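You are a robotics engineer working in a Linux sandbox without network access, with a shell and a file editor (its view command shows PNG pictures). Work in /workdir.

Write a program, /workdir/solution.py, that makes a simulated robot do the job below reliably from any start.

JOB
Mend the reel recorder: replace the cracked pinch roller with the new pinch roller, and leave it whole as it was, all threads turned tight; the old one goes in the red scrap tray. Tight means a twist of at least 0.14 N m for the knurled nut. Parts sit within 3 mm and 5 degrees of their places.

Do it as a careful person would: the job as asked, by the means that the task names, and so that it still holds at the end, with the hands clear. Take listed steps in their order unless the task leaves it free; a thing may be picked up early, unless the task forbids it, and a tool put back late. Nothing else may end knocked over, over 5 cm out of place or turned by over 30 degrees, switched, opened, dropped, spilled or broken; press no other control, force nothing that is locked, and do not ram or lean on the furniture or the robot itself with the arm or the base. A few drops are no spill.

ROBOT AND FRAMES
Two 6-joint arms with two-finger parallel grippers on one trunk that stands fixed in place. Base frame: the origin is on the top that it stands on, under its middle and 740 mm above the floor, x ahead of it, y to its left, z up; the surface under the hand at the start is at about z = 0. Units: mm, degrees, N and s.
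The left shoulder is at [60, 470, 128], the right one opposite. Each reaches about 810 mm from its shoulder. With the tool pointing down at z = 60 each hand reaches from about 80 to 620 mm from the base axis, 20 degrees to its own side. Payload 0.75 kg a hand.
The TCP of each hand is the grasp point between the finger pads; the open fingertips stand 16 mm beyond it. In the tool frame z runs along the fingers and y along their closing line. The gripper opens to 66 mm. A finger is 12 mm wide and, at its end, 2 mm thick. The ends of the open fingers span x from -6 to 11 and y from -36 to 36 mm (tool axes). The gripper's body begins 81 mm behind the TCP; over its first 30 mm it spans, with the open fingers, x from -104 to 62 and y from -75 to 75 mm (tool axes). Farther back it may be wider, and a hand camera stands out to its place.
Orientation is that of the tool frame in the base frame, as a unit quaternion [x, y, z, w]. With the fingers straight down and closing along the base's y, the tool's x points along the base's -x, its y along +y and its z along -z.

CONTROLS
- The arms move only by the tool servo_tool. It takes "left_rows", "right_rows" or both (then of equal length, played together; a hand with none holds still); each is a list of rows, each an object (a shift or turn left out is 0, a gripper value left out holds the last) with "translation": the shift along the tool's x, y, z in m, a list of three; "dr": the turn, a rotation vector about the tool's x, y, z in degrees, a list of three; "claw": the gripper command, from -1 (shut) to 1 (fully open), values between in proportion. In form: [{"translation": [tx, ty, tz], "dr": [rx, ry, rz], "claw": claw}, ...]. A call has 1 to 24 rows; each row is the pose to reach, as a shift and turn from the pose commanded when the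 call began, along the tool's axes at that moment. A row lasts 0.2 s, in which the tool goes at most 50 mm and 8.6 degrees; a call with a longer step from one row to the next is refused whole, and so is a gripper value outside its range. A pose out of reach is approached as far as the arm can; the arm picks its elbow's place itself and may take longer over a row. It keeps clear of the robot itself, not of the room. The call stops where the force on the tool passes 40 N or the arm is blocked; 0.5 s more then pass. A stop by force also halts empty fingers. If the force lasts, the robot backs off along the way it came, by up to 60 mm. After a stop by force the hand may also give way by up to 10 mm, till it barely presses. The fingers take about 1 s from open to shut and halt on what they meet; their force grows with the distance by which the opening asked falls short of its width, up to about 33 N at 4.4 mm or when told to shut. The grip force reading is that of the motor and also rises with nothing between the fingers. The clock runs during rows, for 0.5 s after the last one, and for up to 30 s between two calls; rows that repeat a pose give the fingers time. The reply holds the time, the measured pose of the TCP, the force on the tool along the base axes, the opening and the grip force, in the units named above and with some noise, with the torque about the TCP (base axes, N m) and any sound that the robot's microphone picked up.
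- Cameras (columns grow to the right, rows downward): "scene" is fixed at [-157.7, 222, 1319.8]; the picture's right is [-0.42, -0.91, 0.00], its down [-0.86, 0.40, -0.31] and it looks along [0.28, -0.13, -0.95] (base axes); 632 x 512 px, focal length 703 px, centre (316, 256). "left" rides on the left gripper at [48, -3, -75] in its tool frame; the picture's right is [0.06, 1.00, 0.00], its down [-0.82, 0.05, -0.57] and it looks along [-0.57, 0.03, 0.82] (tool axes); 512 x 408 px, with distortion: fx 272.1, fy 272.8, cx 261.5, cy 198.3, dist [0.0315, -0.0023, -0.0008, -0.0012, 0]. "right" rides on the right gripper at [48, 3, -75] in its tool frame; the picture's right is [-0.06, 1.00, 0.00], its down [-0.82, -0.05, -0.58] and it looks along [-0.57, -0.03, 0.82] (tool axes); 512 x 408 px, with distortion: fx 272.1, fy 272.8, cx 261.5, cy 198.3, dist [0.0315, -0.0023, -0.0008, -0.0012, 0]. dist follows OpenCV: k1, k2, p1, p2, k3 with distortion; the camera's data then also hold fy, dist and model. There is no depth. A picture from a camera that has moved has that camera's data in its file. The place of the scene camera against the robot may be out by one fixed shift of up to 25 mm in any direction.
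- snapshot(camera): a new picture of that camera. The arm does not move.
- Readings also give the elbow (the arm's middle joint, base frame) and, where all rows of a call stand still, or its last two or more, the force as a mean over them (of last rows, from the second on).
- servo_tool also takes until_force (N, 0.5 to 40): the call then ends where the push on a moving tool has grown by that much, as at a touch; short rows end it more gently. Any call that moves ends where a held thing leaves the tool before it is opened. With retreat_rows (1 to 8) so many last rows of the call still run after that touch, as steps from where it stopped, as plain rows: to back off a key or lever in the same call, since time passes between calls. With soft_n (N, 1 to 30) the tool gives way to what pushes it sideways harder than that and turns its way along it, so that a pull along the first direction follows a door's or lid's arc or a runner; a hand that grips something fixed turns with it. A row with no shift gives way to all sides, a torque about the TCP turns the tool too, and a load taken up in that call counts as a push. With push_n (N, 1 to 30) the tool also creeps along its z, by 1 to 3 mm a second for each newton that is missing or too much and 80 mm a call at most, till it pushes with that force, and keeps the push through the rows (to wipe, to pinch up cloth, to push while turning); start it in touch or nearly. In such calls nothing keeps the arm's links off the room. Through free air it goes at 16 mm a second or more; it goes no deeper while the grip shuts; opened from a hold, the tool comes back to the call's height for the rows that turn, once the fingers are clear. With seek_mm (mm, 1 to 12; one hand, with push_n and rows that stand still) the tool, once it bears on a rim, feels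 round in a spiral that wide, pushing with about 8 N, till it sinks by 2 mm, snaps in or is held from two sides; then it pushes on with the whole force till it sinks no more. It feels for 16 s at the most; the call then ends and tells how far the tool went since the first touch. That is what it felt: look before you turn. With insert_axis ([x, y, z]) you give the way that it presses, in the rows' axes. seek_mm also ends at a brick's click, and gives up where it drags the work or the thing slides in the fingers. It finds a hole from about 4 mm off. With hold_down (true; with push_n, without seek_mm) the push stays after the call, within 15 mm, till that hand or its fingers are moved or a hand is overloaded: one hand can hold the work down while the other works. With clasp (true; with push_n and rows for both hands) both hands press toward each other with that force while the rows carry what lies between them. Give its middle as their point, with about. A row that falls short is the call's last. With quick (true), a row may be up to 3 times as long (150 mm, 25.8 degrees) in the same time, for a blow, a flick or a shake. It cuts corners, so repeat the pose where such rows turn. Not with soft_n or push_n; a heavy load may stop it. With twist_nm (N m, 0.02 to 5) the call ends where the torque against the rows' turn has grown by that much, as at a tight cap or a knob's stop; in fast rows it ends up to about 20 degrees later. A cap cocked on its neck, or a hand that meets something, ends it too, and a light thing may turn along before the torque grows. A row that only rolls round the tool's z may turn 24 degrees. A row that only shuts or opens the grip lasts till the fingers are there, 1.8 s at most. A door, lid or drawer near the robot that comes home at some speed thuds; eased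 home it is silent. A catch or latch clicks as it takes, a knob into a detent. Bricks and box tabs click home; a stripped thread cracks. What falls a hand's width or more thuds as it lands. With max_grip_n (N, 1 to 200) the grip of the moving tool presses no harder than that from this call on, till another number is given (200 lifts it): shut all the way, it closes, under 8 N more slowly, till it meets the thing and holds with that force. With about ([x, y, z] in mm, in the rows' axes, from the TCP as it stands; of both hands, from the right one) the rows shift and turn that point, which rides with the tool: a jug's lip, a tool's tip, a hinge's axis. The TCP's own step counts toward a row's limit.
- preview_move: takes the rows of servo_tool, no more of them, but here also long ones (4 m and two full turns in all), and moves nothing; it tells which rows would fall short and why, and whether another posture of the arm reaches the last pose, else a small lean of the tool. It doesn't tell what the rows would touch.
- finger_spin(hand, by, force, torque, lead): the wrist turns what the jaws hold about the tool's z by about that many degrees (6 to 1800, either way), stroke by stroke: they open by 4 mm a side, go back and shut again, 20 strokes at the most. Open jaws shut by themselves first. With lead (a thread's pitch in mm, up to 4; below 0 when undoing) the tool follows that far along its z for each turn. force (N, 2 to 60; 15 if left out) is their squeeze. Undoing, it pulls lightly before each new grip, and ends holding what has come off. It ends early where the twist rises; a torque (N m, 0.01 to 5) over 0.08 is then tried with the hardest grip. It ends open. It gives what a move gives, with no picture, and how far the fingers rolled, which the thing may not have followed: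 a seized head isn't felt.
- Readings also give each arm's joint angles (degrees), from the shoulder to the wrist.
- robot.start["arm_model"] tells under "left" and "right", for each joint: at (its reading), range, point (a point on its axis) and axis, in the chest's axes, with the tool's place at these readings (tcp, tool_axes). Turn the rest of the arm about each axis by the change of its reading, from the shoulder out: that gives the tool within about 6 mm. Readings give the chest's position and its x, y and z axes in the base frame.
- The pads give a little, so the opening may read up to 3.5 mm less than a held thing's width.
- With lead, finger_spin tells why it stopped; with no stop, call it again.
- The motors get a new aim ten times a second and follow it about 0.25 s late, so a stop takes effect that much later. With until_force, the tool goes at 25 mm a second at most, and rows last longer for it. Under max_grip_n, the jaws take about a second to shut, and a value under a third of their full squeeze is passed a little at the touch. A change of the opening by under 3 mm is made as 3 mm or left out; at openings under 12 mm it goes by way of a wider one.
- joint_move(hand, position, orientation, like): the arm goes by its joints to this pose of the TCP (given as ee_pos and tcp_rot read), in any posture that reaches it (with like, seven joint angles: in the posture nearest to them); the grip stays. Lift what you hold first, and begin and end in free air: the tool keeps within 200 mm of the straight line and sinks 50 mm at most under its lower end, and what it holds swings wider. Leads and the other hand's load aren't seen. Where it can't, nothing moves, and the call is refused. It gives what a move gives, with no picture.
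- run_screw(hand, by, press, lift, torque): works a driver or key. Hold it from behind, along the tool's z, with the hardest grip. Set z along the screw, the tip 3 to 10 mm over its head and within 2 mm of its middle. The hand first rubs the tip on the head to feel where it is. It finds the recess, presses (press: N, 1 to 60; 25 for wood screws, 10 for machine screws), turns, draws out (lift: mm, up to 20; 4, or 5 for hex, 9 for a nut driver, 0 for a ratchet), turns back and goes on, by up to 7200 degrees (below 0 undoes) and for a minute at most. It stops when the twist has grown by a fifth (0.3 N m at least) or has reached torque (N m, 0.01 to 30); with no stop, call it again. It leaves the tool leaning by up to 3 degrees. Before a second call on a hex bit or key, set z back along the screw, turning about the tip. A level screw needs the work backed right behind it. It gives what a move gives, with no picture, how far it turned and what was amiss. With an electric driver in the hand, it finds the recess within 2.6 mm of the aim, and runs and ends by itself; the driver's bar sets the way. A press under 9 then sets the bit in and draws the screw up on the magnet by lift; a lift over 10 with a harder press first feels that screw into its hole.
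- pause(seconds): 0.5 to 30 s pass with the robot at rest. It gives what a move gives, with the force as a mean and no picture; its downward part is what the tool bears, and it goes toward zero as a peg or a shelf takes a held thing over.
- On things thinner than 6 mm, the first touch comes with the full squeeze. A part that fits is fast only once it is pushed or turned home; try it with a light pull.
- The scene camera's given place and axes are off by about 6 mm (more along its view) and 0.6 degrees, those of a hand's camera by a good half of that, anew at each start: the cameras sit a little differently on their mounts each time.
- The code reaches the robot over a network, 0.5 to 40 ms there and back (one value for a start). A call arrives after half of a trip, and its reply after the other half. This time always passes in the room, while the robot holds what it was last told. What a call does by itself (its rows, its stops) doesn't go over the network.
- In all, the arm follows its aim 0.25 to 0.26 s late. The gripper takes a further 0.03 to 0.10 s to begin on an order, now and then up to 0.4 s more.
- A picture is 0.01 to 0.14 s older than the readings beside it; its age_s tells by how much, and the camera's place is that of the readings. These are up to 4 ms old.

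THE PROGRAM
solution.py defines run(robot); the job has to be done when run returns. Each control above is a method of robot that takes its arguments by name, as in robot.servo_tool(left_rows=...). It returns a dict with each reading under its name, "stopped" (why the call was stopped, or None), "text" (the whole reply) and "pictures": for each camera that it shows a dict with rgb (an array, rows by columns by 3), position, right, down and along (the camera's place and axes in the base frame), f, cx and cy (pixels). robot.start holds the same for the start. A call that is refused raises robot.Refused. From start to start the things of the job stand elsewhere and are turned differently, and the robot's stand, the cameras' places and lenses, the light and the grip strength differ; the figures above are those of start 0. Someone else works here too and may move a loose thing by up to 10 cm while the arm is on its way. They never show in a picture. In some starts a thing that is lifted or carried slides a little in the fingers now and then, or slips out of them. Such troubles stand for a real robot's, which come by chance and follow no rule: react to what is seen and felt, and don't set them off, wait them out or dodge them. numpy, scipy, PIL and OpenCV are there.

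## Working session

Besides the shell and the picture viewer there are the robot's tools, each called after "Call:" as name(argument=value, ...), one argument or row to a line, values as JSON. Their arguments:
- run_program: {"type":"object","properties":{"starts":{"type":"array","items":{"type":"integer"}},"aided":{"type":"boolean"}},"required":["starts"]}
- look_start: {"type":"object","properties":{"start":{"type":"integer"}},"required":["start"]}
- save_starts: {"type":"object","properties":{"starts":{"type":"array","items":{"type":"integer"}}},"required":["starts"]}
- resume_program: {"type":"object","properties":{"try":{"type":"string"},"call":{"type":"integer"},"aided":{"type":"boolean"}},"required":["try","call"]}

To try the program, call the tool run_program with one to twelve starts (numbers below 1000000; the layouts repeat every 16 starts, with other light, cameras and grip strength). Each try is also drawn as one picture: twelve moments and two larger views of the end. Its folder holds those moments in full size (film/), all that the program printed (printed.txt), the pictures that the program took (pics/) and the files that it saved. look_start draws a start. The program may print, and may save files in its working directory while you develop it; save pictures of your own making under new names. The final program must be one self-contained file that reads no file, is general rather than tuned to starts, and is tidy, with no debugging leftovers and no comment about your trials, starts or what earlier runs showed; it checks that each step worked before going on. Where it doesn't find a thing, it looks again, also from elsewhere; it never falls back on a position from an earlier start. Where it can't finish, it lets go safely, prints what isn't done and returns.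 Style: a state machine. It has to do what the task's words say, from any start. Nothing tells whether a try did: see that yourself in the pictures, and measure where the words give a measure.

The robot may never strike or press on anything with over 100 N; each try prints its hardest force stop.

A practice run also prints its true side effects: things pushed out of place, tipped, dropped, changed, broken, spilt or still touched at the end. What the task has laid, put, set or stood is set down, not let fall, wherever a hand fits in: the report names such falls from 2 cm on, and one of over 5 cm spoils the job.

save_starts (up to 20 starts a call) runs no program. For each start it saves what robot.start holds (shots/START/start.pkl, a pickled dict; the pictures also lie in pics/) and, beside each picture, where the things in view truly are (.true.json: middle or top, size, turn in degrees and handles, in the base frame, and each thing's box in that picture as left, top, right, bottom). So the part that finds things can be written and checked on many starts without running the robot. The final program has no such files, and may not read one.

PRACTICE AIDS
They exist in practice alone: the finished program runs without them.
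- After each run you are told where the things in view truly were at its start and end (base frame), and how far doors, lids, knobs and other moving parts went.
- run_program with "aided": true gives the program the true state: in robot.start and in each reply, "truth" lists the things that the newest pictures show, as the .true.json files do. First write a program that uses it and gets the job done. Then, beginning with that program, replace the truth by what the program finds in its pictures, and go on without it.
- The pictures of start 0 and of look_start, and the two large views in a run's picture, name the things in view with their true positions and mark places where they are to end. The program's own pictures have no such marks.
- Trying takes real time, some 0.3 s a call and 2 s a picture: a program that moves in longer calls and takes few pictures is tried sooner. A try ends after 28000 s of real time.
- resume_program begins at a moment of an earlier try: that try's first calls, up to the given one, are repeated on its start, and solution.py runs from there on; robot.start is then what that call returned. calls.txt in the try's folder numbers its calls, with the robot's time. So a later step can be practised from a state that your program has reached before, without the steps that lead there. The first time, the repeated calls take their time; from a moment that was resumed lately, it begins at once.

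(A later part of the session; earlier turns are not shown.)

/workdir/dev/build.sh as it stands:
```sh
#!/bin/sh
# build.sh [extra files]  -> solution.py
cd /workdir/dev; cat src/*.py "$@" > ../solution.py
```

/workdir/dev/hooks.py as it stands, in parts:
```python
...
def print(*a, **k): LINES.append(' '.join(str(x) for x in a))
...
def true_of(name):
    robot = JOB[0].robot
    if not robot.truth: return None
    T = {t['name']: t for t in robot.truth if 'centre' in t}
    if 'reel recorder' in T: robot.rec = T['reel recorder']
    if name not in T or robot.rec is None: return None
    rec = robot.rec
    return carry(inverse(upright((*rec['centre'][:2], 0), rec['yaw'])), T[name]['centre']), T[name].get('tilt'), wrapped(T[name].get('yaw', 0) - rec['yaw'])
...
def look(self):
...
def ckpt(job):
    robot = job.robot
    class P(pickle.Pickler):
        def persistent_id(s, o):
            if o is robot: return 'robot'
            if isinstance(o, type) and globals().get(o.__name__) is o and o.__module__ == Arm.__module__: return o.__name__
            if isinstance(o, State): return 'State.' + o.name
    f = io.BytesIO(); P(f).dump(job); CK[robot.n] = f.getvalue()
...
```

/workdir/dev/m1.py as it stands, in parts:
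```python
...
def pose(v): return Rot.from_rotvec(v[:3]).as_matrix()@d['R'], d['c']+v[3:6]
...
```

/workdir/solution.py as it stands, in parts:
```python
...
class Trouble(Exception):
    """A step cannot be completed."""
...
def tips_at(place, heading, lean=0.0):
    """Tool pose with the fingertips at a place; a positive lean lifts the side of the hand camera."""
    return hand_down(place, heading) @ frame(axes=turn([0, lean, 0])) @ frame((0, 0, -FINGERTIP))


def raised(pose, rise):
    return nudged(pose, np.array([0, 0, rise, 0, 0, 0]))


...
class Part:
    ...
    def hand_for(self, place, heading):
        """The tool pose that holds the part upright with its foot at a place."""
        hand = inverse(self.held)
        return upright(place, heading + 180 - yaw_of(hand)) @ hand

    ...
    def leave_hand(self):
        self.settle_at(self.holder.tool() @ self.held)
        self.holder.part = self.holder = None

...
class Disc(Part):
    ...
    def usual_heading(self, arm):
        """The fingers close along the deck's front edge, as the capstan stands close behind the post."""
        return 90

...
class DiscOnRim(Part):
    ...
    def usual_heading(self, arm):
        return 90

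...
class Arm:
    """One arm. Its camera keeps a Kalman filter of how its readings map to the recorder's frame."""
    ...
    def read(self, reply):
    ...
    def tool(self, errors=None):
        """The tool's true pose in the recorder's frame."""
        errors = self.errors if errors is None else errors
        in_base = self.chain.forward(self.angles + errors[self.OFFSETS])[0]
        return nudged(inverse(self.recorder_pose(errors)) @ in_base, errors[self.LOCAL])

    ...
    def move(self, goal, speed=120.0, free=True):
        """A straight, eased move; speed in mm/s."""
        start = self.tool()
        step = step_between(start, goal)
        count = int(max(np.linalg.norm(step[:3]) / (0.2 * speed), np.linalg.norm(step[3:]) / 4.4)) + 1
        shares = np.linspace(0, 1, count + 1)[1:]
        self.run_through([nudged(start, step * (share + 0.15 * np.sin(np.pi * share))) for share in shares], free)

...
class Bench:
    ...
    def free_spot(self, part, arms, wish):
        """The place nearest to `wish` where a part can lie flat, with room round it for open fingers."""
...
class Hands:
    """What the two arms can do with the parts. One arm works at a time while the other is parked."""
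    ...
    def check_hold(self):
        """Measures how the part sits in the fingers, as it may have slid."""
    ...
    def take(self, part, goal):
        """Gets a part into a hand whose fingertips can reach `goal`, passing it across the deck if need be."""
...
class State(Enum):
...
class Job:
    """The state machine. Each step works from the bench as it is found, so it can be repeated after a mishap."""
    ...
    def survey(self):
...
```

View /workdir/runs/042_start75/film.png

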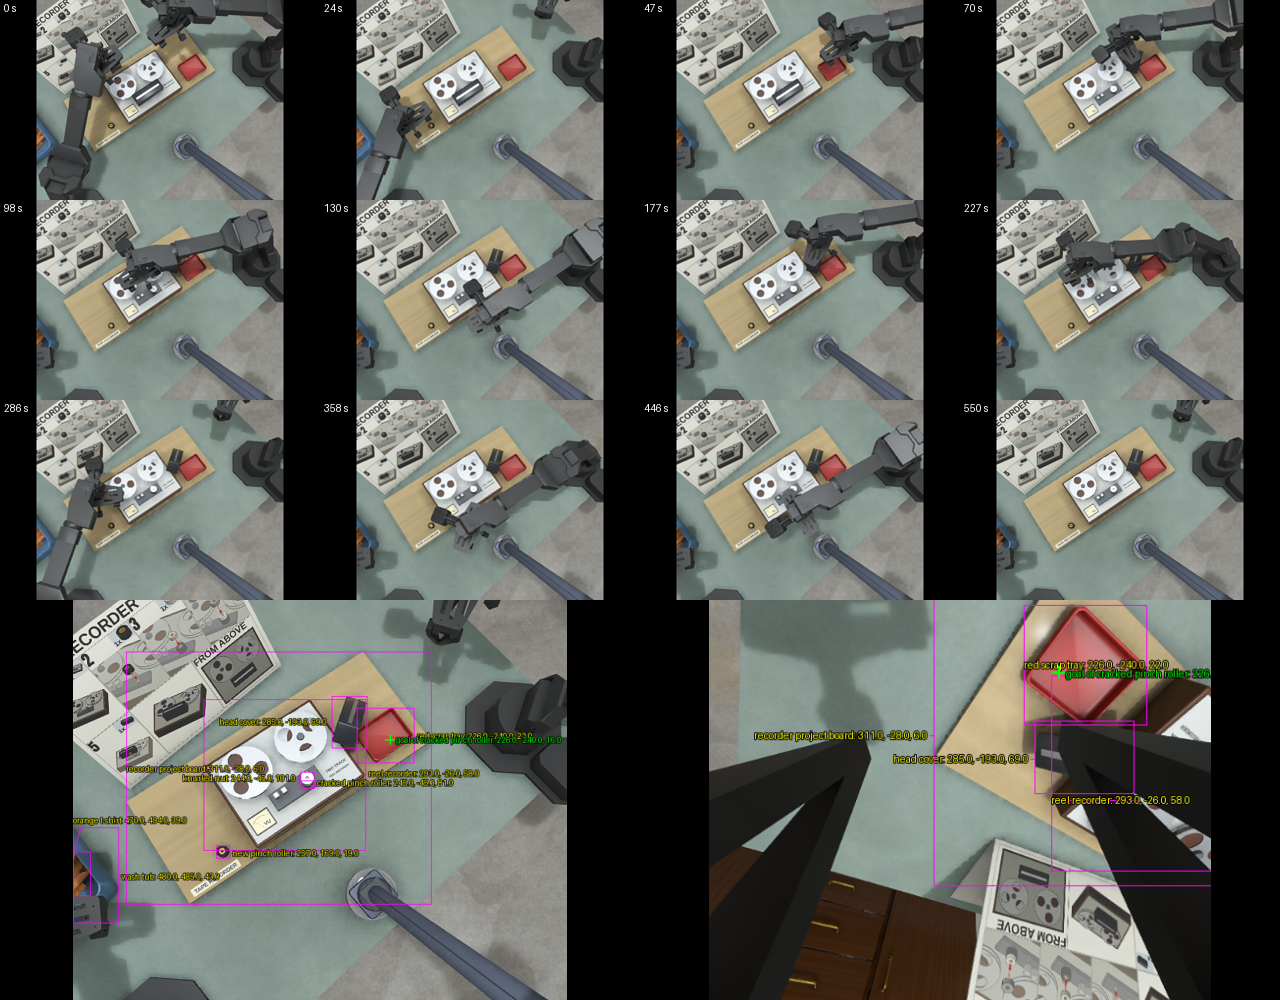

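```bash
cd /workdir/dev; cp -r src src_042; cat src/10_geometry.py src/20_shapes.py src/30_vision.py
```

```text
import cv2
import numpy as np
from scipy.ndimage import gaussian_filter, map_coordinates
from scipy.spatial.transform import Rotation


class Trouble(Exception):
    """A step cannot be completed."""


# ---------------------------------------------------------------- geometry

def turn(vector):
    """Rotation matrix of a rotation vector given in degrees."""
    return cv2.Rodrigues(np.radians(np.asarray(vector, float)))[0]


def turn_of(matrix):
    """Rotation vector, in degrees, of a rotation matrix."""
    return Rotation.from_matrix(matrix).as_rotvec(degrees=True)


def frame(place=(0, 0, 0), axes=np.eye(3)):
    pose = np.eye(4)
    pose[:3, :3], pose[:3, 3] = axes, place
    return pose


def carry(pose, points):
    """Points of the frame `pose`, expressed in its parent frame."""
    return np.asarray(points, float) @ pose[:3, :3].T + pose[:3, 3]


def inverse(pose):
    return frame(-pose[:3, :3].T @ pose[:3, 3], pose[:3, :3].T)


def nudged(pose, step):
    """The pose shifted by step[:3] and turned about its own origin by step[3:], in the parent's axes."""
    return frame(pose[:3, 3] + step[:3], turn(step[3:]) @ pose[:3, :3])


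def step_between(start, end):
    return np.r_[end[:3, 3] - start[:3, 3], turn_of(end[:3, :3] @ start[:3, :3].T)]


def hand_down(place, heading):
    """Tool pose with the fingers straight down and the hand camera facing `heading`."""
    return frame(place, turn([0, 0, heading]) @ np.diag([-1.0, 1.0, -1.0]))


def tips_at(place, heading, lean=0.0):
    """Tool pose with the fingertips at a place; a positive lean lifts the side of the hand camera."""
    return hand_down(place, heading) @ frame(axes=turn([0, lean, 0])) @ frame((0, 0, -FINGERTIP))


def raised(pose, rise):
    return nudged(pose, np.array([0, 0, rise, 0, 0, 0]))


def upright(place, yaw=0.0):
    return frame(place, turn([0, 0, yaw]))


def yaw_of(pose):
    return np.degrees(np.arctan2(pose[1, 0], pose[0, 0]))


def lean_of(pose):
    return np.degrees(np.arccos(min(abs(pose[2, 2]), 1.0)))


def wrapped(angle, period=360):
    return (angle + period / 2) % period - period / 2


def apart(a, b):
    """Distance between two places, seen from above."""
    return np.hypot(a[0] - b[0], a[1] - b[1])


def jacobian(function, x, step=1e-3):
    here = function(x)
    return np.stack([(function(x + step * unit) - here) / step for unit in np.eye(len(x))], -1)


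def unit(vectors):
    return vectors / np.maximum(np.linalg.norm(vectors, axis=-1, keepdims=True), 1e-9)


# An outline is an array (n, 3, 3): for each sample its point, the edge's direction there,
# and a direction that leads to the edge's brighter side.

def segment(start, end, brighter, count):
    start, end = np.asarray(start, float), np.asarray(end, float)
    points = start + np.linspace(0.05, 0.95, count)[:, None] * (end - start)
    return np.stack(np.broadcast_arrays(points, unit(end - start), np.asarray(brighter, float)), 1)


def rectangle(x0, x1, y0, y1, z, outward, spacing):
    nx, ny = max(3, int((x1 - x0) / spacing)), max(3, int((y1 - y0) / spacing))
    return np.concatenate([segment((x0, y0, z), (x1, y0, z), (0, -outward, 0), nx),
                           segment((x0, y1, z), (x1, y1, z), (0, outward, 0), nx),
                           segment((x0, y0, z), (x0, y1, z), (-outward, 0, 0), ny),
                           segment((x1, y0, z), (x1, y1, z), (outward, 0, 0), ny)])


def circle(centre, radius, outward, count):
    angle = np.arange(count) * 2 * np.pi / count
    radial = np.stack([np.cos(angle), np.sin(angle), 0 * angle], 1)
    return np.stack([np.asarray(centre) + radius * radial, np.cross([0, 0, 1], radial), outward * radial], 1)


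def carry_outline(pose, outline):
    moved = outline @ pose[:3, :3].T
    moved[:, 0] += pose[:3, 3]
    return moved


def cylinder(x, y, radius, foot, top):
    """Points whose hull is an upright cylinder."""
    return np.concatenate([circle((x, y, z), radius, 1, 20)[:, 0] for z in (foot, top)])


def box(x0, x1, y0, y1, z0, z1):
    return np.array([(x, y, z) for x in (x0, x1) for y in (y0, y1) for z in (z0, z1)], float)


# ---------------------------------------------------------------- shapes of the things
# All work is planned in the recorder's frame: origin on the table under its middle,
# x along its front edge to the right, y from its front edge to its back, z up.

BOARD_TOP = 12.0
DECK_TOP = 66.0
POST = np.array([23.95, -45.9])
POST_TOP = 104.0
ROLLER_SEAT, WASHER_SEAT, NUT_SEAT = 74.0, 87.0, 95.6
THREAD_START = 101.7
PITCH = 1.0
COVER_SEAT = np.array([0.0, -42.95, DECK_TOP])
TRAY_FLOOR, TRAY_RIM = 16.0, 32.0
PLATE_TOP = 70.3
FINGERTIP = 16.0
FULL_OPENING = 66.0

REELS = ((-63.9, 36.95, 100.0), (63.9, 36.95, 20.0))
REEL_TOP = 78.4
LEVELS = (BOARD_TOP, 0.0, DECK_TOP, TRAY_FLOOR, PLATE_TOP, REEL_TOP)  # the heights on which a part may lie
DECK_EDGES = np.concatenate([rectangle(-122, 122, -92.05, 92.05, DECK_TOP, -1, 4),
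                             rectangle(-112.3, -70.5, -76.4, -43.1, DECK_TOP, -1, 3.5)])
PLATE_EDGES = np.concatenate([rectangle(-55.2, 55.2, -62.05, -23.85, z, 1, 2.5) for z in (PLATE_TOP, DECK_TOP)])
REEL_EDGES = np.concatenate(
    [circle((x, y, REEL_TOP), 52.0, -1, 60) for x, y, _ in REELS]
    + [circle((x + 30.95 * np.cos(angle), y + 30.95 * np.sin(angle), REEL_TOP), 14.75, 1, 24)
       for x, y, first in REELS for angle in np.radians(first + np.array([0, 120, 240]))])
REEL_BODIES = [cylinder(x, y, 54, DECK_TOP, REEL_TOP) for x, y, _ in REELS]
PLATE_BODIES = [box(-49, -14, -44, -28, 70, 83), cylinder(24, -30, 3.5, 70, 90)]
COVER_STRIPE = rectangle(-50.05, 50.05, -4.1, 4.1, 47.5, -1, 3)
COVER_BODY = box(-59.5, 59.5, -23.5, 23.5, 0, 48)

# Blocks are rounded rectangles seen from above: (x, y, half length, half width, rounding, top).
BOARD_BLOCK = (0, 18, 300, 125, 0, BOARD_TOP)
RECORDER_BLOCKS = ([(0, 0, 128, 98, 0, DECK_TOP), (0, -43, 55.2, 19.1, 0, PLATE_TOP), (-31.5, -36, 17.5, 8, 0, 83),
                    (24, -30, 0, 0, 3, 90), (*POST, 0, 0, 3, POST_TOP)]
                   + [(x, y, 0, 0, radius, top) for x, y, _ in REELS for radius, top in ((52, REEL_TOP), (9, 87))])
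TRAY_BLOCKS = [(0, 0, 50, 40, 0, TRAY_FLOOR), (48, 0, 2, 40, 0, TRAY_RIM), (-48, 0, 2, 40, 0, TRAY_RIM),
               (0, 38, 50, 2, 0, TRAY_RIM), (0, -38, 50, 2, 0, TRAY_RIM)]

# Silhouette lines of a finger in tool axes, with y counted outward from its pad.
FINGER_BACK = np.array([(8.08, 2.13, 16.0), (14.07, 15.19, -14.0)])
FINGER_END = np.array([(5.5, 0.03, 17.6), (-1.0, 0.03, 15.9)])
FINGER_FRONT = np.array([(-2.8, 0.23, 14.0), (-12.95, 3.06, -14.0)])


def finger_edges(opening):
    edges = []
    for side in (-1, 1):
        for line, brighter, count in ((FINGER_BACK, (0, 0, 1), 18), (FINGER_END, (0, -side, 0), 6),
                                      (FINGER_FRONT, (0, -side, 0), 18)):
            start, end = (line + [0, opening / 2, 0]) * [1, side, 1]
            edges.append(segment(start, end, brighter, count))
    return np.concatenate(edges)


def finger_bodies(opening):
    """Convex pieces, in tool axes, that hide what lies behind the fingers."""
    blade = np.array([(8.1, 0, 16.3), (8.1, 2.1, 16.3), (-2.1, 0, 16.3), (19, 26, -39), (19, 5, -39),
                      (-27, 7, -53), (-27, 50, -53)])
    carriage = box(-27, 24, 14, 90, -60, -38.5)
    return [(piece + [0, opening / 2, 0]) * [1, side, 1] for side in (-1, 1) for piece in (blade, carriage)]


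def hand_points(opening):
    """Points, in tool axes, that cover the underside of the hand."""
    finger = [(x, opening / 2 + y, FINGERTIP - rise) for rise in range(0, 55, 6)
              for x in np.linspace(-2 - 0.36 * rise, 8 + 0.22 * rise, 3) for y in (0, 2 + 0.44 * rise)]
    finger += [(x, opening / 2 + y, -39) for x in (-27, -10, 7, 24) for y in (14, 28, 42)]
    body = [(x, y, -81) for x in np.linspace(-104, 62, 12) for y in np.linspace(0, 75, 6)]
    camera = [(x, y, -60) for x in (40, 58, 76) for y in (0, 12, 24)]
    half = np.array(finger + body + camera)
    return np.concatenate([half, half * [1, -1, 1]])


# ---------------------------------------------------------------- pictures

class View:
    """One picture, its lens, and the pose of its camera."""

    def __init__(self, picture):
        self.rgb = cv2.GaussianBlur(np.asarray(picture["rgb"], np.float32), (0, 0), 0.7)
        self.grey = self.rgb.mean(2)
        self.focal = np.array([picture["f"], picture.get("fy", picture["f"])])
        self.centre = np.array([picture["cx"], picture["cy"]])
        self.lens = np.asarray(picture.get("dist", np.zeros(5)), float)
        axes = np.array([picture["right"], picture["down"], picture["along"]]).T
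        self.reported = frame(picture["position"], Rotation.from_matrix(axes).as_matrix())
        self.pose = self.reported
        self.fingers = self.blind = np.zeros(self.grey.shape, bool)

    def pixels(self, points, pose=None):
        """Where points fall in the picture; those behind the camera fall far outside it."""
        local = carry(inverse(self.pose if pose is None else pose), points)
        depth = np.maximum(local[..., 2], 1.0)
        x, y = local[..., 0] / depth, local[..., 1] / depth
        r2 = np.minimum(x * x + y * y, 3.0)
        k1, k2, p1, p2, k3 = self.lens
        radial = 1 + r2 * (k1 + r2 * (k2 + r2 * k3))
        bent = np.stack([x * radial + 2 * p1 * x * y + p2 * (r2 + 2 * x * x),
                         y * radial + 2 * p2 * x * y + p1 * (r2 + 2 * y * y)], -1)
        return bent * self.focal + self.centre

    def shadow(self, bodies, margin=3, pose=None):
        """Mask of the pixels that convex bodies cover."""
        mask = np.zeros(self.grey.shape, np.uint8)
        for body in bodies:
            corners = np.clip(self.pixels(body, pose), -5000, 5000).astype(np.int32)
            cv2.fillConvexPoly(mask, cv2.convexHull(corners), 1)
        return cv2.dilate(mask, np.ones((2 * margin + 1,) * 2, np.uint8)) > 0

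    def shows(self, pixels, mask=None):
        height, width = self.grey.shape
        inside = np.all((pixels > 3) & (pixels < [width - 4, height - 4]), -1)
        spots = np.where(inside[..., None], pixels, 0).astype(int)
        return inside & ~(self.blind if mask is None else mask)[spots[..., 1], spots[..., 0]]

    def trace(self, outline, pose=None):
        """Pixels of an outline's samples, and unit normals there toward the brighter side."""
        points, along, brighter = outline[:, 0], outline[:, 1], outline[:, 2]
        pixels = self.pixels(points, pose)
        normals = unit(self.pixels(points + 0.1 * along, pose) - pixels) @ [[0, 1], [-1, 0]]
        side = np.sign(np.sum(normals * (self.pixels(points + 0.1 * brighter, pose) - pixels), 1))
        return pixels, normals * side[:, None]

    def colours(self, pixels):
        where = [pixels[..., 1], pixels[..., 0]]
        return np.stack([map_coordinates(self.rgb[..., k], where, order=1, mode="nearest") for k in range(3)], -1)

    def nearest_edges(self, pixels, normals, reach, signed):
        """Offsets along the normals to the clearest edges within reach, and which of them are real."""
        offsets = np.arange(-reach - 1, reach + 1.01, 0.5)
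        line = pixels[:, None] + offsets[:, None] * normals[:, None]
        sideways = (normals @ [[0, 1], [-1, 0]])[:, None]
        profile = sum(self.colours(line + k * sideways) for k in (-1.2, 0, 1.2)) / 3
        slope = profile[:, 2:] - profile[:, :-2]
        slope = np.where(np.reshape(signed, (-1, 1)), slope.mean(-1), np.sqrt(np.mean(slope ** 2, -1)))
        offsets, level = offsets[1:-1], profile[:, 1:-1].mean(-1) + 15
        before, here, after = slope[:, :-2], slope[:, 1:-1], slope[:, 2:]
        peaks = (here >= before) & (here > after) & (here > 0.035 * level[:, 1:-1])
        merit = peaks * np.sqrt(np.abs(here)) * np.exp(-0.5 * (offsets[1:-1] / reach) ** 2)
        rows, best = np.arange(len(pixels)), merit.argmax(1)
        a, b, c = before[rows, best], here[rows, best], after[rows, best]
        return offsets[best + 1] + 0.25 * (a - c) / np.minimum(a - 2 * b + c, -1e-6), peaks[rows, best]

    def from_above(self, centre, half, z, scale):
        """The plane at height z redrawn as a map, rows along y, with a mask of what the picture shows of it."""
        xs = centre[0] + np.arange(-half[0], half[0], 1 / scale)
        ys = centre[1] + np.arange(-half[1], half[1], 1 / scale)
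        grid = np.stack(np.broadcast_arrays(xs[None], ys[:, None], z), -1)
        pixels = self.pixels(grid).astype(np.float32)
        return cv2.remap(self.rgb, pixels[..., 0], pixels[..., 1], cv2.INTER_LINEAR), self.shows(pixels), grid


class Fit:
    """Parameters adjusted, against a Gaussian prior, until a traced outline lies on the picture's edges."""

    def __init__(self, view, trace, visible, prior, spread, reaches, signed=True, start=None):
        weight = np.linalg.inv(spread if np.ndim(spread) == 2 else np.diag(np.square(spread)))
        self.x = np.array(prior if start is None else start, float)
        for reach in reaches:
            pixels, normals = trace(self.x)
            seen = visible(self.x, pixels)
            offsets, real = view.nearest_edges(pixels, normals, reach, signed)
            real &= seen
            slopes = np.einsum("nk,nkp->np", normals, jacobian(lambda x: trace(x)[0], self.x))
            step = np.zeros(len(self.x))
            for scale in np.geomspace(max(reach / 2, 0.6), max(reach / 6, 0.35), 6):
                trust = real / (1 + ((offsets - slopes @ step) / scale) ** 2) ** 1.5 / max(0.6, scale) ** 2
                information = weight + slopes.T @ (slopes * trust[:, None])
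                step = np.linalg.solve(information, slopes.T @ (trust * offsets) + weight @ (prior - self.x))
            self.x = self.x + step
        self.covariance = np.linalg.inv(information)
        self.count = int(np.sum(real & (np.abs(offsets - slopes @ step) < 0.7)))
        self.share = self.count / max(seen.sum(), 1)
        self.merit = self.share * min(self.count, 80)


def search_outline(view, outline, centre, half, z, yaws, scale=0.5):
    """Best places (score, x, y, yaw) of a roughly flat outline near the plane at height z."""
    extent = np.abs(outline[:, 0, :2]).max() * 1.3
    colours, shown, grid = view.from_above(centre, np.add(half, extent), z, scale)
    level = np.log(cv2.GaussianBlur(colours.mean(2), (0, 0), 0.7) + 15)
    slope = np.stack(np.gradient(level)[::-1], -1)
    shown = cv2.erode(shown.astype(np.uint8), np.ones((3, 3), np.uint8))
    slope *= (shown / (np.linalg.norm(slope, axis=-1) + 0.04))[..., None]
    slope = cv2.GaussianBlur(slope.astype(np.float32), (0, 0), 1.2)
    eye, middle = view.pose[:3, 3], int(extent * scale)
    found = []
    for yaw in yaws:
        turned = carry_outline(upright((*centre, 0), yaw), outline)
        flat = eye + (turned[:, 0] - eye) * (z - eye[2]) / (turned[:, 0, 2:] - eye[2])
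        spots = np.clip(np.rint((flat[:, :2] - centre) * scale).astype(int) + middle, 0, 2 * middle)
        stencil = np.zeros((2 * middle + 1, 2 * middle + 1, 2), np.float32)
        np.add.at(stencil, (spots[:, 1], spots[:, 0]), turned[:, 2, :2])
        score = cv2.matchTemplate(slope, stencil, cv2.TM_CCORR)
        row, column = np.unravel_index(score.argmax(), score.shape)
        found.append((score.max() / len(outline), *grid[row + middle, column + middle, :2], yaw))
    return sorted(found, reverse=True)


def edge_field(colours):
    """For each pixel a complex number, of size near 1 on any clear edge, at twice the angle of the edge's normal."""
    down, right = np.gradient(np.log(colours + 25), axis=(0, 1))
    doubled = np.mean((right + 1j * down) ** 2, -1)
    return doubled / (np.abs(doubled) + 0.012 ** 2)


def search_rings(view, radii, centre, half, z, count, scale=1.5):
    """Best middles (x, y) of concentric circular edges, of any contrast, in the plane at height z."""
    colours, shown, grid = view.from_above(centre, (half, half), z, scale)
    doubled = edge_field(cv2.GaussianBlur(colours, (0, 0), 0.8)) * shown
    span = np.arange(-int(max(radii) * scale) - 3, int(max(radii) * scale) + 4)
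    offsets = span[None] + 1j * span[:, None]
    rings = [np.exp(-0.5 * ((np.abs(offsets) - radius * scale) / 0.7) ** 2) for radius in radii]
    stencil = sum(ring / ring.sum() for ring in rings) * np.exp(2j * np.angle(offsets)) / len(rings)
    score = cv2.filter2D(doubled.real, -1, stencil.real) + cv2.filter2D(doubled.imag, -1, stencil.imag)
    peaks = (score == cv2.dilate(score, np.ones((9, 9)))) & (score > 0.25)
    return grid[peaks][np.argsort(-score[peaks])[:count], :2]


class Recorder:
    """What the recorder looks like in its present state."""

    def __init__(self):
        self.covered = True
        self.stack_top = 107.0

    def outline(self):
        own = carry_outline(frame(COVER_SEAT), COVER_STRIPE) if self.covered else PLATE_EDGES
        return np.concatenate([own, DECK_EDGES, REEL_EDGES])

    def unhidden(self, view, pose, pixels):
        edges = self.outline()
        heights = edges[:, 0, 2]
        if self.covered:
            tall = [COVER_BODY + COVER_SEAT]
        else:
            tall = PLATE_BODIES + [cylinder(*POST, 13, 72, self.stack_top), cylinder(*POST, 4, 70, POST_TOP)]
        shown = (view.shows(pixels)
                 & (view.shows(pixels, view.shadow(tall, 2, pose)) | (heights > POST_TOP))
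                 & (view.shows(pixels, view.shadow(REEL_BODIES, 1, pose)) | (heights >= REEL_TOP)))
        if not self.covered:
            # The dark head plate stands out by its foot on the near sides and by its top on the far ones.
            plate = slice(len(PLATE_EDGES))
            near = np.sum(edges[plate, 2] * (pose[:3, 3] - edges[plate, 0]), 1) > 0
            shown[plate] &= near == (heights[plate] == DECK_TOP)
        return shown

    def fit_camera(self, view, spread, reaches, start=None):
        """Fits the step from view.pose to the camera's true pose."""
        edges = self.outline()
        return Fit(view, lambda x: view.trace(edges, nudged(view.pose, x)),
                   lambda x, pixels: self.unhidden(view, nudged(view.pose, x), pixels),
                   np.zeros(6), spread, reaches, signed=edges[:, 0, 2] != REEL_TOP, start=start)

    def search(self, view, centre, half, yaws, tries=3):
        """Poses, in the frame of view.pose, where the recorder may stand; the likeliest first."""
        found = search_outline(view, self.outline(), np.asarray(centre, float), half, DECK_TOP, yaws)
        return [upright((x, y, 0), yaw) for _, x, y, yaw in found[:tries]]

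    def find_from_afar(self, view, lean=0.5):
        """The recorder's rough pose in the base frame, or None; the camera's axes are good to `lean` degrees."""
        best = None
        for place in self.search(view, (330, 0), (280, 380), range(0, 360, 3)):
            view.pose = inverse(place) @ view.reported
            fit = self.fit_camera(view, [20, 20, 20, lean, lean, 2], (10, 7, 5, 4, 3, 2) if lean > 1 else (5, 4, 3, 2))
            if fit.share > 0.35 and (best is None or fit.count > best[0]):
                best = fit.count, view.reported @ inverse(nudged(view.pose, fit.x))
        return None if best is None else upright((*best[1][:2, 3], 0), yaw_of(best[1]))
```

```bash
cd /workdir/dev; cat src/40_arm.py chaos.py ed.py; sed -n 36,46p ../runs/042_start75/calls.txt | cut -c1-200
```

```text
# ---------------------------------------------------------------- the arms

JOINTS = [0, 1, 3, 4, 5, 6]


class Chain:
    """Kinematics of one arm in the base frame; angles in degrees."""

    def __init__(self, model, chest):
        self.at = np.array(model["at"])[JOINTS]
        self.axes = unit(np.array(model["axis"])[JOINTS] @ chest[:3, :3].T)
        self.points = carry(chest, np.array(model["point"])[JOINTS])
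        self.tool = chest @ frame(model["tcp"], Rotation.from_matrix(np.array(model["tool_axes"]).T).as_matrix())

    def forward(self, angles):
        """The tool's pose, and its shift and turn for one degree of each joint."""
        pose, axes, points = np.eye(4), [], []
        for axis, point, angle in zip(self.axes, self.points, angles - self.at):
            axes.append(pose[:3, :3] @ axis)
            points.append(carry(pose, point))
            swing = turn(axis * angle)
            pose = pose @ frame(point - swing @ point, swing)
        pose = pose @ self.tool
        return pose, np.vstack([np.radians(np.cross(axes, pose[:3, 3] - points)).T, np.transpose(axes)])

    def solve(self, pose, angles):
        for _ in range(40):
            here, slopes = self.forward(angles)
            step = np.linalg.lstsq(slopes, step_between(here, pose), rcond=None)[0]
            size = np.abs(step).max()
            angles = angles + step * min(1, 15 / max(size, 1e-9))
            if size < 1e-3:
                return angles
        raise Trouble("a pose is out of reach")


class Friction:
    """Each joint rests off its command by its sag and by a dead band; both are refined as the arm moves."""

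    def __init__(self):
        self.state = np.zeros((6, 2))
        self.spread = np.array([np.diag([doubt, doubt]) ** 2 for doubt in (0.04, 0.15, 0.1, 0.06, 0.06, 0.05)])

    def lead(self, lever, directions):
        """Degrees by which commands must lead the joints, with the hand `lever` mm out from the shoulder."""
        sag = np.array([0, 0.35 - 0.0036 * lever, -0.5, 0.05, 0.06, 0]) + self.state[:, 0]
        band = np.array([0.17, 0.3 + 0.0019 * lever, 0.48, 0.2, 0.21, 0.19]) + self.state[:, 1]
        return sag + directions * band

    def learn(self, directions, misses):
        for j in np.flatnonzero(directions):
            row = np.array([1.0, directions[j]])
            self.spread[j] += np.diag([0.02, 0.01]) ** 2
            gain = self.spread[j] @ row / (row @ self.spread[j] @ row + 0.25 ** 2)
            self.state[j] += gain * np.clip(misses[j], -0.6, 0.6)
            self.spread[j] -= np.outer(gain, row @ self.spread[j])


class Arm:
    """One arm. Its camera keeps a Kalman filter of how its readings map to the recorder's frame."""

    OFFSETS, MOUNT, STAND, LOCAL = slice(0, 6), slice(6, 12), slice(12, 16), slice(16, 22)
    STAND_SPREAD = np.array([20.0, 20.0, 3.0, 2.0])
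    LOCAL_SPREAD = np.array([0.5, 0.5, 0.5, 0.12, 0.12, 0.12])
    HAND_LENGTH, FULL_STRETCH = 199.7, 596.0
    STIFFNESS = np.array([0.9, 5.7, 4.9, 0.22, 0.8, 0.22])  # N m a degree
    # Sets of joints for fine corrections; those that stick and jump the least come first.
    TRIMS = ([0], [3], [4], [5], [3, 4], [0, 4], [0, 2, 4], [0, 1, 4], [0, 3, 4, 5], [0, 2, 3, 4, 5], range(6))

    def __init__(self, robot, side, recorder):
        self.robot, self.side, self.recorder = robot, side, recorder
        self.sign = 1 if side == "right" else -1
        self.headings = 90 + 30 * self.sign + np.arange(-90, 91, 15)
        self.heard = ""
        start = robot.start
        self.chain = Chain(start["arm_model"][side], frame(start["chest position"], np.array(start["chest axes"]).T))
        self.friction = Friction()
        self.read(start)
        self.command = self.reading
        self.mount = inverse(self.reading) @ View(start["pictures"][side]).reported
        self.errors = np.zeros(22)
        self.doubt = np.diag(np.r_[1.2, 0.6, 0.6, 2.5, 2.5, 2.5, [4.0] * 3, [0.3] * 3,
                                   self.STAND_SPREAD, self.LOCAL_SPREAD] ** 2)
        self.stand = upright((0, 0, 0), -90)
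        self.last_look = self.reading
        self.knows_fingers = self.knows_recorder = self.parked = False
        self.part = None

    # --- readings

    def read(self, reply):
        side = self.side
        self.reading = frame(reply[side + "_ee_pos"], Rotation.from_quat(reply[side + "_tcp_rot"]).as_matrix())
        self.angles = self.chain.solve(self.reading, np.array(reply[side + "_joint angles"])[JOINTS])
        self.opening = reply[side + "_opening"]
        self.twist = -self.reading[:3, 2] @ reply[side + "_wrist_torque"]
        self.heard += " ".join(line for line in reply["text"].splitlines() if line.startswith("heard"))
        self.reply = reply

    def recorder_pose(self, errors=None):
        x, y, z, yaw = (self.errors if errors is None else errors)[self.STAND]
        return nudged(self.stand, np.array([x, y, z, 0, 0, yaw]))

    def tool(self, errors=None):
        """The tool's true pose in the recorder's frame."""
        errors = self.errors if errors is None else errors
        in_base = self.chain.forward(self.angles + errors[self.OFFSETS])[0]
        return nudged(inverse(self.recorder_pose(errors)) @ in_base, errors[self.LOCAL])

    def camera(self, errors=None):
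        errors = self.errors if errors is None else errors
        return self.tool(errors) @ nudged(self.mount, errors[self.MOUNT])

    def heading(self, pose):
        """The heading of a tool pose, counted so that the wrist stays within its range."""
        middle = self.headings.mean()
        return middle + wrapped(yaw_of(pose) + 180 - middle)

    def angles_for(self, pose, near):
        offsets = self.errors[self.OFFSETS]
        return self.chain.solve(self.recorder_pose() @ nudged(pose, -self.errors[self.LOCAL]), near + offsets) - offsets

    def from_shoulder(self, pose):
        """The way from the shoulder to the wrist for a tool pose."""
        shoulder = carry(inverse(self.recorder_pose()), self.chain.points[1])
        return pose[:3, 3] - self.HAND_LENGTH * pose[:3, 2] - shoulder

    def stretch(self, pose):
        """The share of its reach that the arm needs for a pose."""
        return np.linalg.norm(self.from_shoulder(pose)) / self.FULL_STRETCH

    def shortfall(self, place, headroom=4):
        """The share of its reach that the arm lacks to bring its fingertips to a place and somewhat over it."""
        return max(self.stretch(tips_at(np.add(place, (0, 0, headroom)), 0)) - 1, 0)

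    def within_reach(self, pose):
        """The pose, drawn level toward the shoulder as far as is needed."""
        way = self.from_shoulder(pose)
        excess = np.hypot(*way[:2]) - np.sqrt(self.FULL_STRETCH ** 2 - way[2] ** 2)
        return nudged(pose, np.r_[-max(excess, 0) * unit(way[:2]), 0, 0, 0, 0])

    def underside(self, opening=None):
        """Points, in tool axes, under the hand and what it holds."""
        points = hand_points(self.opening if opening is None else opening)
        return np.vstack([points, carry(self.part.held, self.part.foot)]) if self.part else points

    # --- seeing

    def expect_recorder(self, stand):
        """Starts afresh from a rough pose of the recorder in the base frame."""
        self.stand, self.errors[self.STAND], self.knows_recorder = stand, 0, False
        self.doubt[self.STAND, :], self.doubt[:, self.STAND] = 0, 0
        self.doubt[self.STAND, self.STAND] = np.diag(self.STAND_SPREAD ** 2)

    def allow_for_sliding(self, distance):
        """The recorder stands loose on its board, so any touch may have shifted it."""
        self.doubt[self.STAND, self.STAND] += np.diag([distance, distance, 0, 0.4 * distance]) ** 2

    def absorb(self, slopes, fit, step):
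        """Kalman update from a fit whose prior was the filter's own prediction."""
        prior = slopes @ self.doubt @ slopes.T
        gain = self.doubt @ slopes.T @ np.linalg.inv(prior)
        self.errors = self.errors + gain @ step
        self.doubt = self.doubt - gain @ (prior - fit.covariance) @ gain.T

    def find_fingers(self, view):
        """Fixes the camera's mount against the open fingers, which it sees as dark shapes."""
        edges = finger_edges(FULL_OPENING)
        level = np.log(view.grey + 10)

        def trace(x):
            return view.trace(edges, nudged(self.mount, x))

        def contrast(x):
            pixels, normals = trace(x)
            outside, inside = (map_coordinates(level, (pixels + k * normals).T[::-1], order=1) for k in (4, -4))
            return np.mean(np.minimum(outside - inside, 1.0) - 0.5 * inside)

        shifts = np.arange(-12, 12.1, 1.5)
        start = max((np.array([x, y, z, 0, 0, 0]) for x in shifts for y in shifts for z in shifts[::2]), key=contrast)
        prior = self.errors[self.MOUNT]
        fit = Fit(view, trace, lambda x, pixels: view.shows(pixels), prior, self.doubt[self.MOUNT, self.MOUNT],
                  (6, 4, 3, 2), start=start)
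        if fit.share > 0.6:
            self.absorb(np.eye(22)[self.MOUNT], fit, fit.x - prior)
            self.knows_fingers = True

    def look(self):
        """A picture from this hand, posed in the recorder's frame; view.located tells whether that was seen."""
        view = View(self.robot.snapshot(camera=self.side)["pictures"][self.side])
        if not self.knows_fingers and self.opening > FULL_OPENING - 1:
            self.find_fingers(view)
        mount = nudged(self.mount, self.errors[self.MOUNT])
        view.fingers = view.blind = view.shadow(finger_bodies(self.opening), 3, mount)
        if self.part:
            view.blind = view.fingers | view.shadow([carry(self.part.held, self.part.body)], 5, mount)

        moved = step_between(self.last_look, self.reading)
        kept = 0.97 * np.exp(-np.linalg.norm(moved[:3]) / 120 - np.linalg.norm(moved[3:]) / 60)
        self.last_look = self.reading
        self.errors[self.LOCAL] *= kept
        self.doubt[self.LOCAL, :] *= kept
        self.doubt[:, self.LOCAL] *= kept
        self.doubt[self.LOCAL, self.LOCAL] += (1 - kept ** 2) * np.diag(self.LOCAL_SPREAD ** 2)

        view.pose = self.camera()
        slopes = jacobian(lambda errors: step_between(view.pose, self.camera(errors)), self.errors)
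        spread = slopes @ self.doubt @ slopes.T
        if np.sqrt(spread[0, 0] + spread[1, 1]) > 6:
            places = self.recorder.search(view, (0, 0), (70, 70), range(-12, 13, 2))
            fits = [self.recorder.fit_camera(view, spread, (12, 9, 6, 4, 3, 2, 2),
                                             step_between(view.pose, inverse(place) @ view.pose)) for place in places]
        else:
            fits = [self.recorder.fit_camera(view, spread, (4, 3, 2))]
            if fits[0].share < 0.6:
                fits.append(self.recorder.fit_camera(view, spread, (14, 10, 7, 4, 3, 2)))
        fit = max(fits, key=lambda fit: fit.count)
        view.located = fit.count >= 30 and fit.share >= 0.5
        if view.located:
            self.absorb(slopes, fit, fit.x)
            view.pose = nudged(view.pose, fit.x)
            self.errors[self.LOCAL] += step_between(self.tool(), view.pose @ inverse(self.camera()) @ self.tool())
        view.tool = self.tool()
        return view

    # --- moving

    def aim(self, angles, directions=0):
        """The pose to command, as the readings count it, for the joints to stop at these angles."""
        pose = self.chain.forward(angles)[0]
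        lever = apart(pose[:3, 3], self.chain.points[1])
        return self.chain.forward(angles + self.friction.lead(lever, directions))[0]

    def resume_command(self):
        """Sets the command outright to one that holds the arm where it is, as is needed after any stop."""
        pose = self.aim(self.angles)
        try:
            self.read(self.robot.joint_move(hand=self.side, position=pose[:3, 3].tolist(),
                                            orientation=Rotation.from_matrix(pose[:3, :3]).as_quat().tolist(),
                                            like=list(self.reply[self.side + "_joint angles"])))
            self.command = pose
        except self.robot.Refused:
            self.command = self.reading

    def send(self, poses, opening=None, may_stop=False, **options):
        """Plays commanded poses, split into steps that the arm accepts; tells whether they ran to their end."""
        steps, last = [], self.command
        for pose in poses:
            step = step_between(last, pose)
            parts = int(max(np.linalg.norm(step[:3]) / 48, np.hypot(*step[3:5]) / 5, abs(step[5]) / 6.5)) + 1
            steps += [nudged(last, step * (k + 1) / parts) for k in range(parts)]
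            last = pose
        return self.play(steps, opening, may_stop, **options)

    def play(self, steps, opening=None, may_stop=False, **options):
        """Plays commanded poses, a row each; tells whether they ran to their end."""
        for first in range(0, len(steps), 24):
            chunk = steps[first:first + 24]
            rows = [{"translation": (step[:3, 3] / 1000).tolist(), "dr": turn_of(step[:3, :3]).tolist()}
                    for step in inverse(self.command) @ np.array(chunk)]
            if opening is not None:
                rows[0]["claw"] = float(np.clip(2 * opening / FULL_OPENING - 1, -1, 1))
            self.read(self.robot.servo_tool(**{self.side + "_rows": rows}, **options))
            self.command, reason = chunk[-1], self.reply["stopped"]
            if reason:
                self.resume_command()
                if not may_stop:
                    raise Trouble(f"the {self.side} arm was stopped ({reason})")
                return False
        return True

    def follow(self, path, free=True):
        """Runs through joint angles, each command leading its joint by the dead band."""
        turned_at = previous = self.angles
        directions, poses = np.zeros(6), []
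        for angles in path:
            moving = np.abs(angles - previous) > 0.02
            turning = moving & (np.sign(angles - previous) != directions)
            turned_at = np.where(turning, previous, turned_at)
            directions = np.where(moving, np.sign(angles - previous), directions)
            previous = np.where(moving, angles, previous)
            poses.append(self.aim(angles, directions))
        self.send(poses + poses[-1:])
        if free:
            self.friction.learn(directions * (np.abs(path[-1] - turned_at) > 0.8), path[-1] - self.angles)

    def run_through(self, poses, free=True):
        """Passes poses of the recorder's frame, five a second; free=False where the hand may touch something."""
        path = [self.angles]
        for pose in poses:
            path.append(self.angles_for(self.within_reach(pose), path[-1]))
        self.follow(path[1:], free)

    def move(self, goal, speed=120.0, free=True):
        """A straight, eased move; speed in mm/s."""
        start = self.tool()
        step = step_between(start, goal)
        count = int(max(np.linalg.norm(step[:3]) / (0.2 * speed), np.linalg.norm(step[3:]) / 4.4)) + 1
        shares = np.linspace(0, 1, count + 1)[1:]
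        self.run_through([nudged(start, step * (share + 0.15 * np.sin(np.pi * share))) for share in shares], free)

    def settle(self, goal, across=0.5, along=1.0, lean=0.7, tries=12):
        """Works the fingertips to within `across` and `along` (mm) and `lean` (degrees) of a pose."""
        tip = frame((0, 0, FINGERTIP))
        for attempt in range(tries + 1):
            tolerance = np.array([across, across, along, lean, lean, 1.5 * lean]) * (1 + 0.06 * attempt)
            miss = step_between(self.tool() @ tip, goal @ tip) / tolerance
            if max(np.hypot(*miss[:2]), abs(miss[2]), np.hypot(*miss[3:5]), abs(miss[5])) < 1:
                return True
            if attempt == tries:
                return False
            pose, slopes = self.chain.forward(self.angles + self.errors[self.OFFSETS])
            slopes[:3] += np.cross(np.radians(slopes[3:].T), pose[:3, 2] * FINGERTIP).T
            slopes = np.kron(np.eye(2), self.recorder_pose()[:3, :3].T) @ slopes / tolerance[:, None]
            for joints in self.TRIMS:
                step = np.zeros(6)
                step[joints] = np.linalg.lstsq(slopes[:, joints], miss, rcond=None)[0]
                left = miss - slopes @ step
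                if max(2 * np.hypot(*left[:2]), *np.abs(left[2:])) < 0.7:
                    break
            self.follow([self.angles + step * share for share in (0.6, 1.0)], free=False)

    def press(self, force, hold=2, may_stop=False):
        """Commands the soft joints so far beyond where they are that the hand pushes straight down with that force."""
        give = -force * np.degrees(self.chain.forward(self.angles)[1][2]) / 1000 / self.STIFFNESS
        goal = self.aim(self.angles + give, np.clip(give / 0.2, -1, 1))
        halfway = nudged(self.command, step_between(self.command, goal) / 2)
        return self.send([halfway] + [goal] * hold, may_stop=may_stop)

    def relax(self):
        self.press(0, hold=1)

    def roll(self, degrees, depth=0.0, hold=1, **options):
        """Rolls the wrist alone, clockwise from above, while the command goes `depth` further down."""
        count = int(abs(degrees) / 18.1) + 1
        shares = np.r_[np.linspace(0, 1, count + 1)[1:], np.ones(hold)]
        poses = [self.command @ frame((0, 0, depth * share), turn([0, 0, degrees * share])) for share in shares]
        return self.play(poses, **options)

    def set_opening(self, opening, force=200):
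        self.send([self.aim(self.angles)], opening=opening, max_grip_n=force)

DETAIL = False
CH = dict(rng=None, left=None, travel=False)
NAMES = ['head cover', 'knurled nut', 'dust washer', 'cracked pinch roller', 'new pinch roller']
_travel = Hands.travel
def travel(self, goal):
    CH['travel'] = True
    try: return _travel(self, goal)
    finally: CH['travel'] = False
Hands.travel = travel
_send = Arm.send
def send(self, poses, *a, **k):
    if CH['rng'] is None:
        CH['rng'] = np.random.default_rng(int(abs(self.robot.start['left_ee_pos'][0] * 1000 + self.robot.start['pictures']['scene']['rgb'].sum())))
        CH['left'] = list(CH['rng'].permutation(NAMES)[:3])
    rng = CH['rng']
    if self.part and CH['travel'] and self.part.name in CH['left'] and len(poses) > 5 and rng.random() < (0.55 if 'roller' not in self.part.name else 0.8):
        part = self.part; CH['left'].remove(part.name); n = rng.integers(1, len(poses) - 3)
        _send(self, poses[:n]); at = part.place
        _send(self, poses[n:n + 3], opening=min(part.width + 5, 66))
        _send(self, [self.command], opening=0)
        print(f'DROP #{self.robot.n} {part.name} from {at}')
        raise Trouble('dropped on purpose')
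    return _send(self, poses, *a, **k)
Arm.send = send
_search = Hands.search
def search(self, thing):
    n = self.arm.robot.n
    try: return _search(self, thing)
    finally:
        if JOB[0].state not in (State.SURVEY, State.CHECK): print(f'SEARCH #{n}-{self.arm.robot.n} {thing.name} known {[s.known for s in [thing, *thing.postures]]} true {true_of(thing.name)}')
Hands.search = search
def sub(f,a,b):
    f='/workdir/dev/src/'+[x for x in __import__('os').listdir('/workdir/dev/src') if x.startswith(f)][0]
    s=open(f).read(); assert s.count(a)==1,(f,a,s.count(a)); open(f,'w').write(s.replace(a,b))
36 58.2 s servo_tool
37 59.5 s servo_tool
38 60.8 s servo_tool
39 62.9 s servo_tool
40 62.9 s snapshot
41 63.9 s servo_tool
42 66.5 s servo_tool
43 67.2 s joint_move
44 68.1 s servo_tool
45 69.6 s servo_tool
46 70.9 s servo_tool
```

```bash
cd /workdir/dev; cat > x5.py <<'E'

# dev: drop the cover on its way, again and again, and keep pictures of where it lands
DETAIL = False
CH = dict(rng=None, armed=False, travel=False)
_travel = Hands.travel
def travel(self, goal):
    CH['travel'] = True
    try: return _travel(self, goal)
    finally: CH['travel'] = False
Hands.travel = travel
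_send = Arm.send
def send(self, poses, *a, **k):
    rng = CH['rng']
    if self.part and CH['travel'] and CH['armed'] and len(poses) > 7:
        CH['armed'] = False
        part = self.part; n = rng.integers(1, len(poses) - 3)
        _send(self, poses[:n]); at = part.place
        _send(self, poses[n:n + 2], opening=min(part.width + 8, 66))
        _send(self, [self.command], opening=66)
        print(f'DROP #{self.robot.n} {part.name} from {at}')
        self.opening = 0
        raise Trouble('dropped on purpose')
    return _send(self, poses, *a, **k)
Arm.send = send
def drops(job):
    hands, cover = job.hands, job.bench.cover
    CH['rng'] = np.random.default_rng(int(abs(job.robot.start['left_ee_pos'][0] * 1000 + job.robot.start['pictures']['scene']['rgb'].sum())))
    job.survey(); job.state = State.REMOVE_COVER
    for k in range(DROPS):
        hands.take(cover, cover.over_seat)
        arm = hands.arm
        spot = job.bench.free_spot(cover, [arm], (230 * arm.sign, 100))
        ends = [cover.hand_for(np.add(spot, (0, 0, 22)), cover.usual_heading(arm)), cover.hand_for((*cover.seat[:2], cover.clear_level), cover.usual_heading(arm))]
        if k % 2 == 0: ends = ends[::-1]
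        hands.travel(ends[0]); hands.check_hold(); CH['armed'] = True
        try: hands.travel(ends[1])
        except Trouble: pass
        part = arm.part; part.leave_hand(); part.known = part.mounted = False; arm.read(arm.reply)
        arm.move(raised(arm.tool(), 50), 50, free=False)
        ckpt(job); n0 = job.robot.n
        last = cover.pose[:2, 3].copy()
        for dx, dy, sw in VIEWS:
            hands.travel(tips_at((last[0] + dx, min(last[1], 100) - 30 + dy, 175), 90 + sw)); hands.look()
        T = [t for t in job.robot.truth or [] if t['name'] == 'head cover']
        builtins.print(f'drop {k} ckpt {n0} looks to {job.robot.n} last {last} true {true_of("head cover")}', T[0].get('size') if T else '')
        if VIEWS and (true_of('head cover') is None or (true_of('head cover')[1] or 0) > 12): break
DROPS, VIEWS = 5, ((0, 0, 0), (40, 0, 35), (-40, 0, -35), (0, -60, 0))
Job.run = drops
E
./build.sh hooks.py x5.py; python -c "import ast;ast.parse(open('/workdir/solution.py').read())"; cat ../shots/0/pics/*scene*.true.json | head -c 1500
```

```text
{"time_s": 0.0, "things": [{"name": "reel recorder", "centre": [207.0, 6.0, 58.0], "size": [256.0, 196.0, 92.0], "yaw": -98.0, "tilt": 0, "foot_top_z": [12.0, 104.0], "box": [252, 178, 413, 315]}, {"name": "new pinch roller", "centre": [177.0, 202.0, 19.0], "size": [24.0, 24.0, 13.0], "yaw": -98.0, "tilt": 0, "foot_top_z": [12.0, 25.0], "box": [237, 297, 250, 311]}, {"name": "head cover", "centre": [165.0, 12.0, 90.0], "size": [117.0, 45.0, 47.0], "yaw": -98.0, "tilt": 0, "foot_top_z": [66.0, 113.0], "box": [305, 235, 374, 281]}, {"name": "red scrap tray", "top": [135.0, -206.0, 16.0], "size": [92.0, 72.0], "yaw": -98.0}, {"name": "recorder leaflet", "centre": [553.0, 101.0, 133.0], "size": [420.0, 193.0, 265.0], "yaw":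 -90.0, "tilt": 0, "foot_top_z": [0.0, 265.0], "box": [72, 0, 330, 202]}, {"name": "recorder project board", "centre": [225.0, 4.0, 6.0], "size": [600.0, 250.0, 12.0], "yaw": -98.0, "tilt": 0, "foot_top_z": [0.0, 12.0], "box": [169, 147, 495, 347]}, {"name": "red scrap tray", "centre": [135.0, -206.0, 22.0], "size": [100.0, 80.0, 20.0], "yaw": -98.0, "tilt": 0, "foot_top_z": [12.0, 32.0], "box": [416, 211, 477, 263]}]}
```

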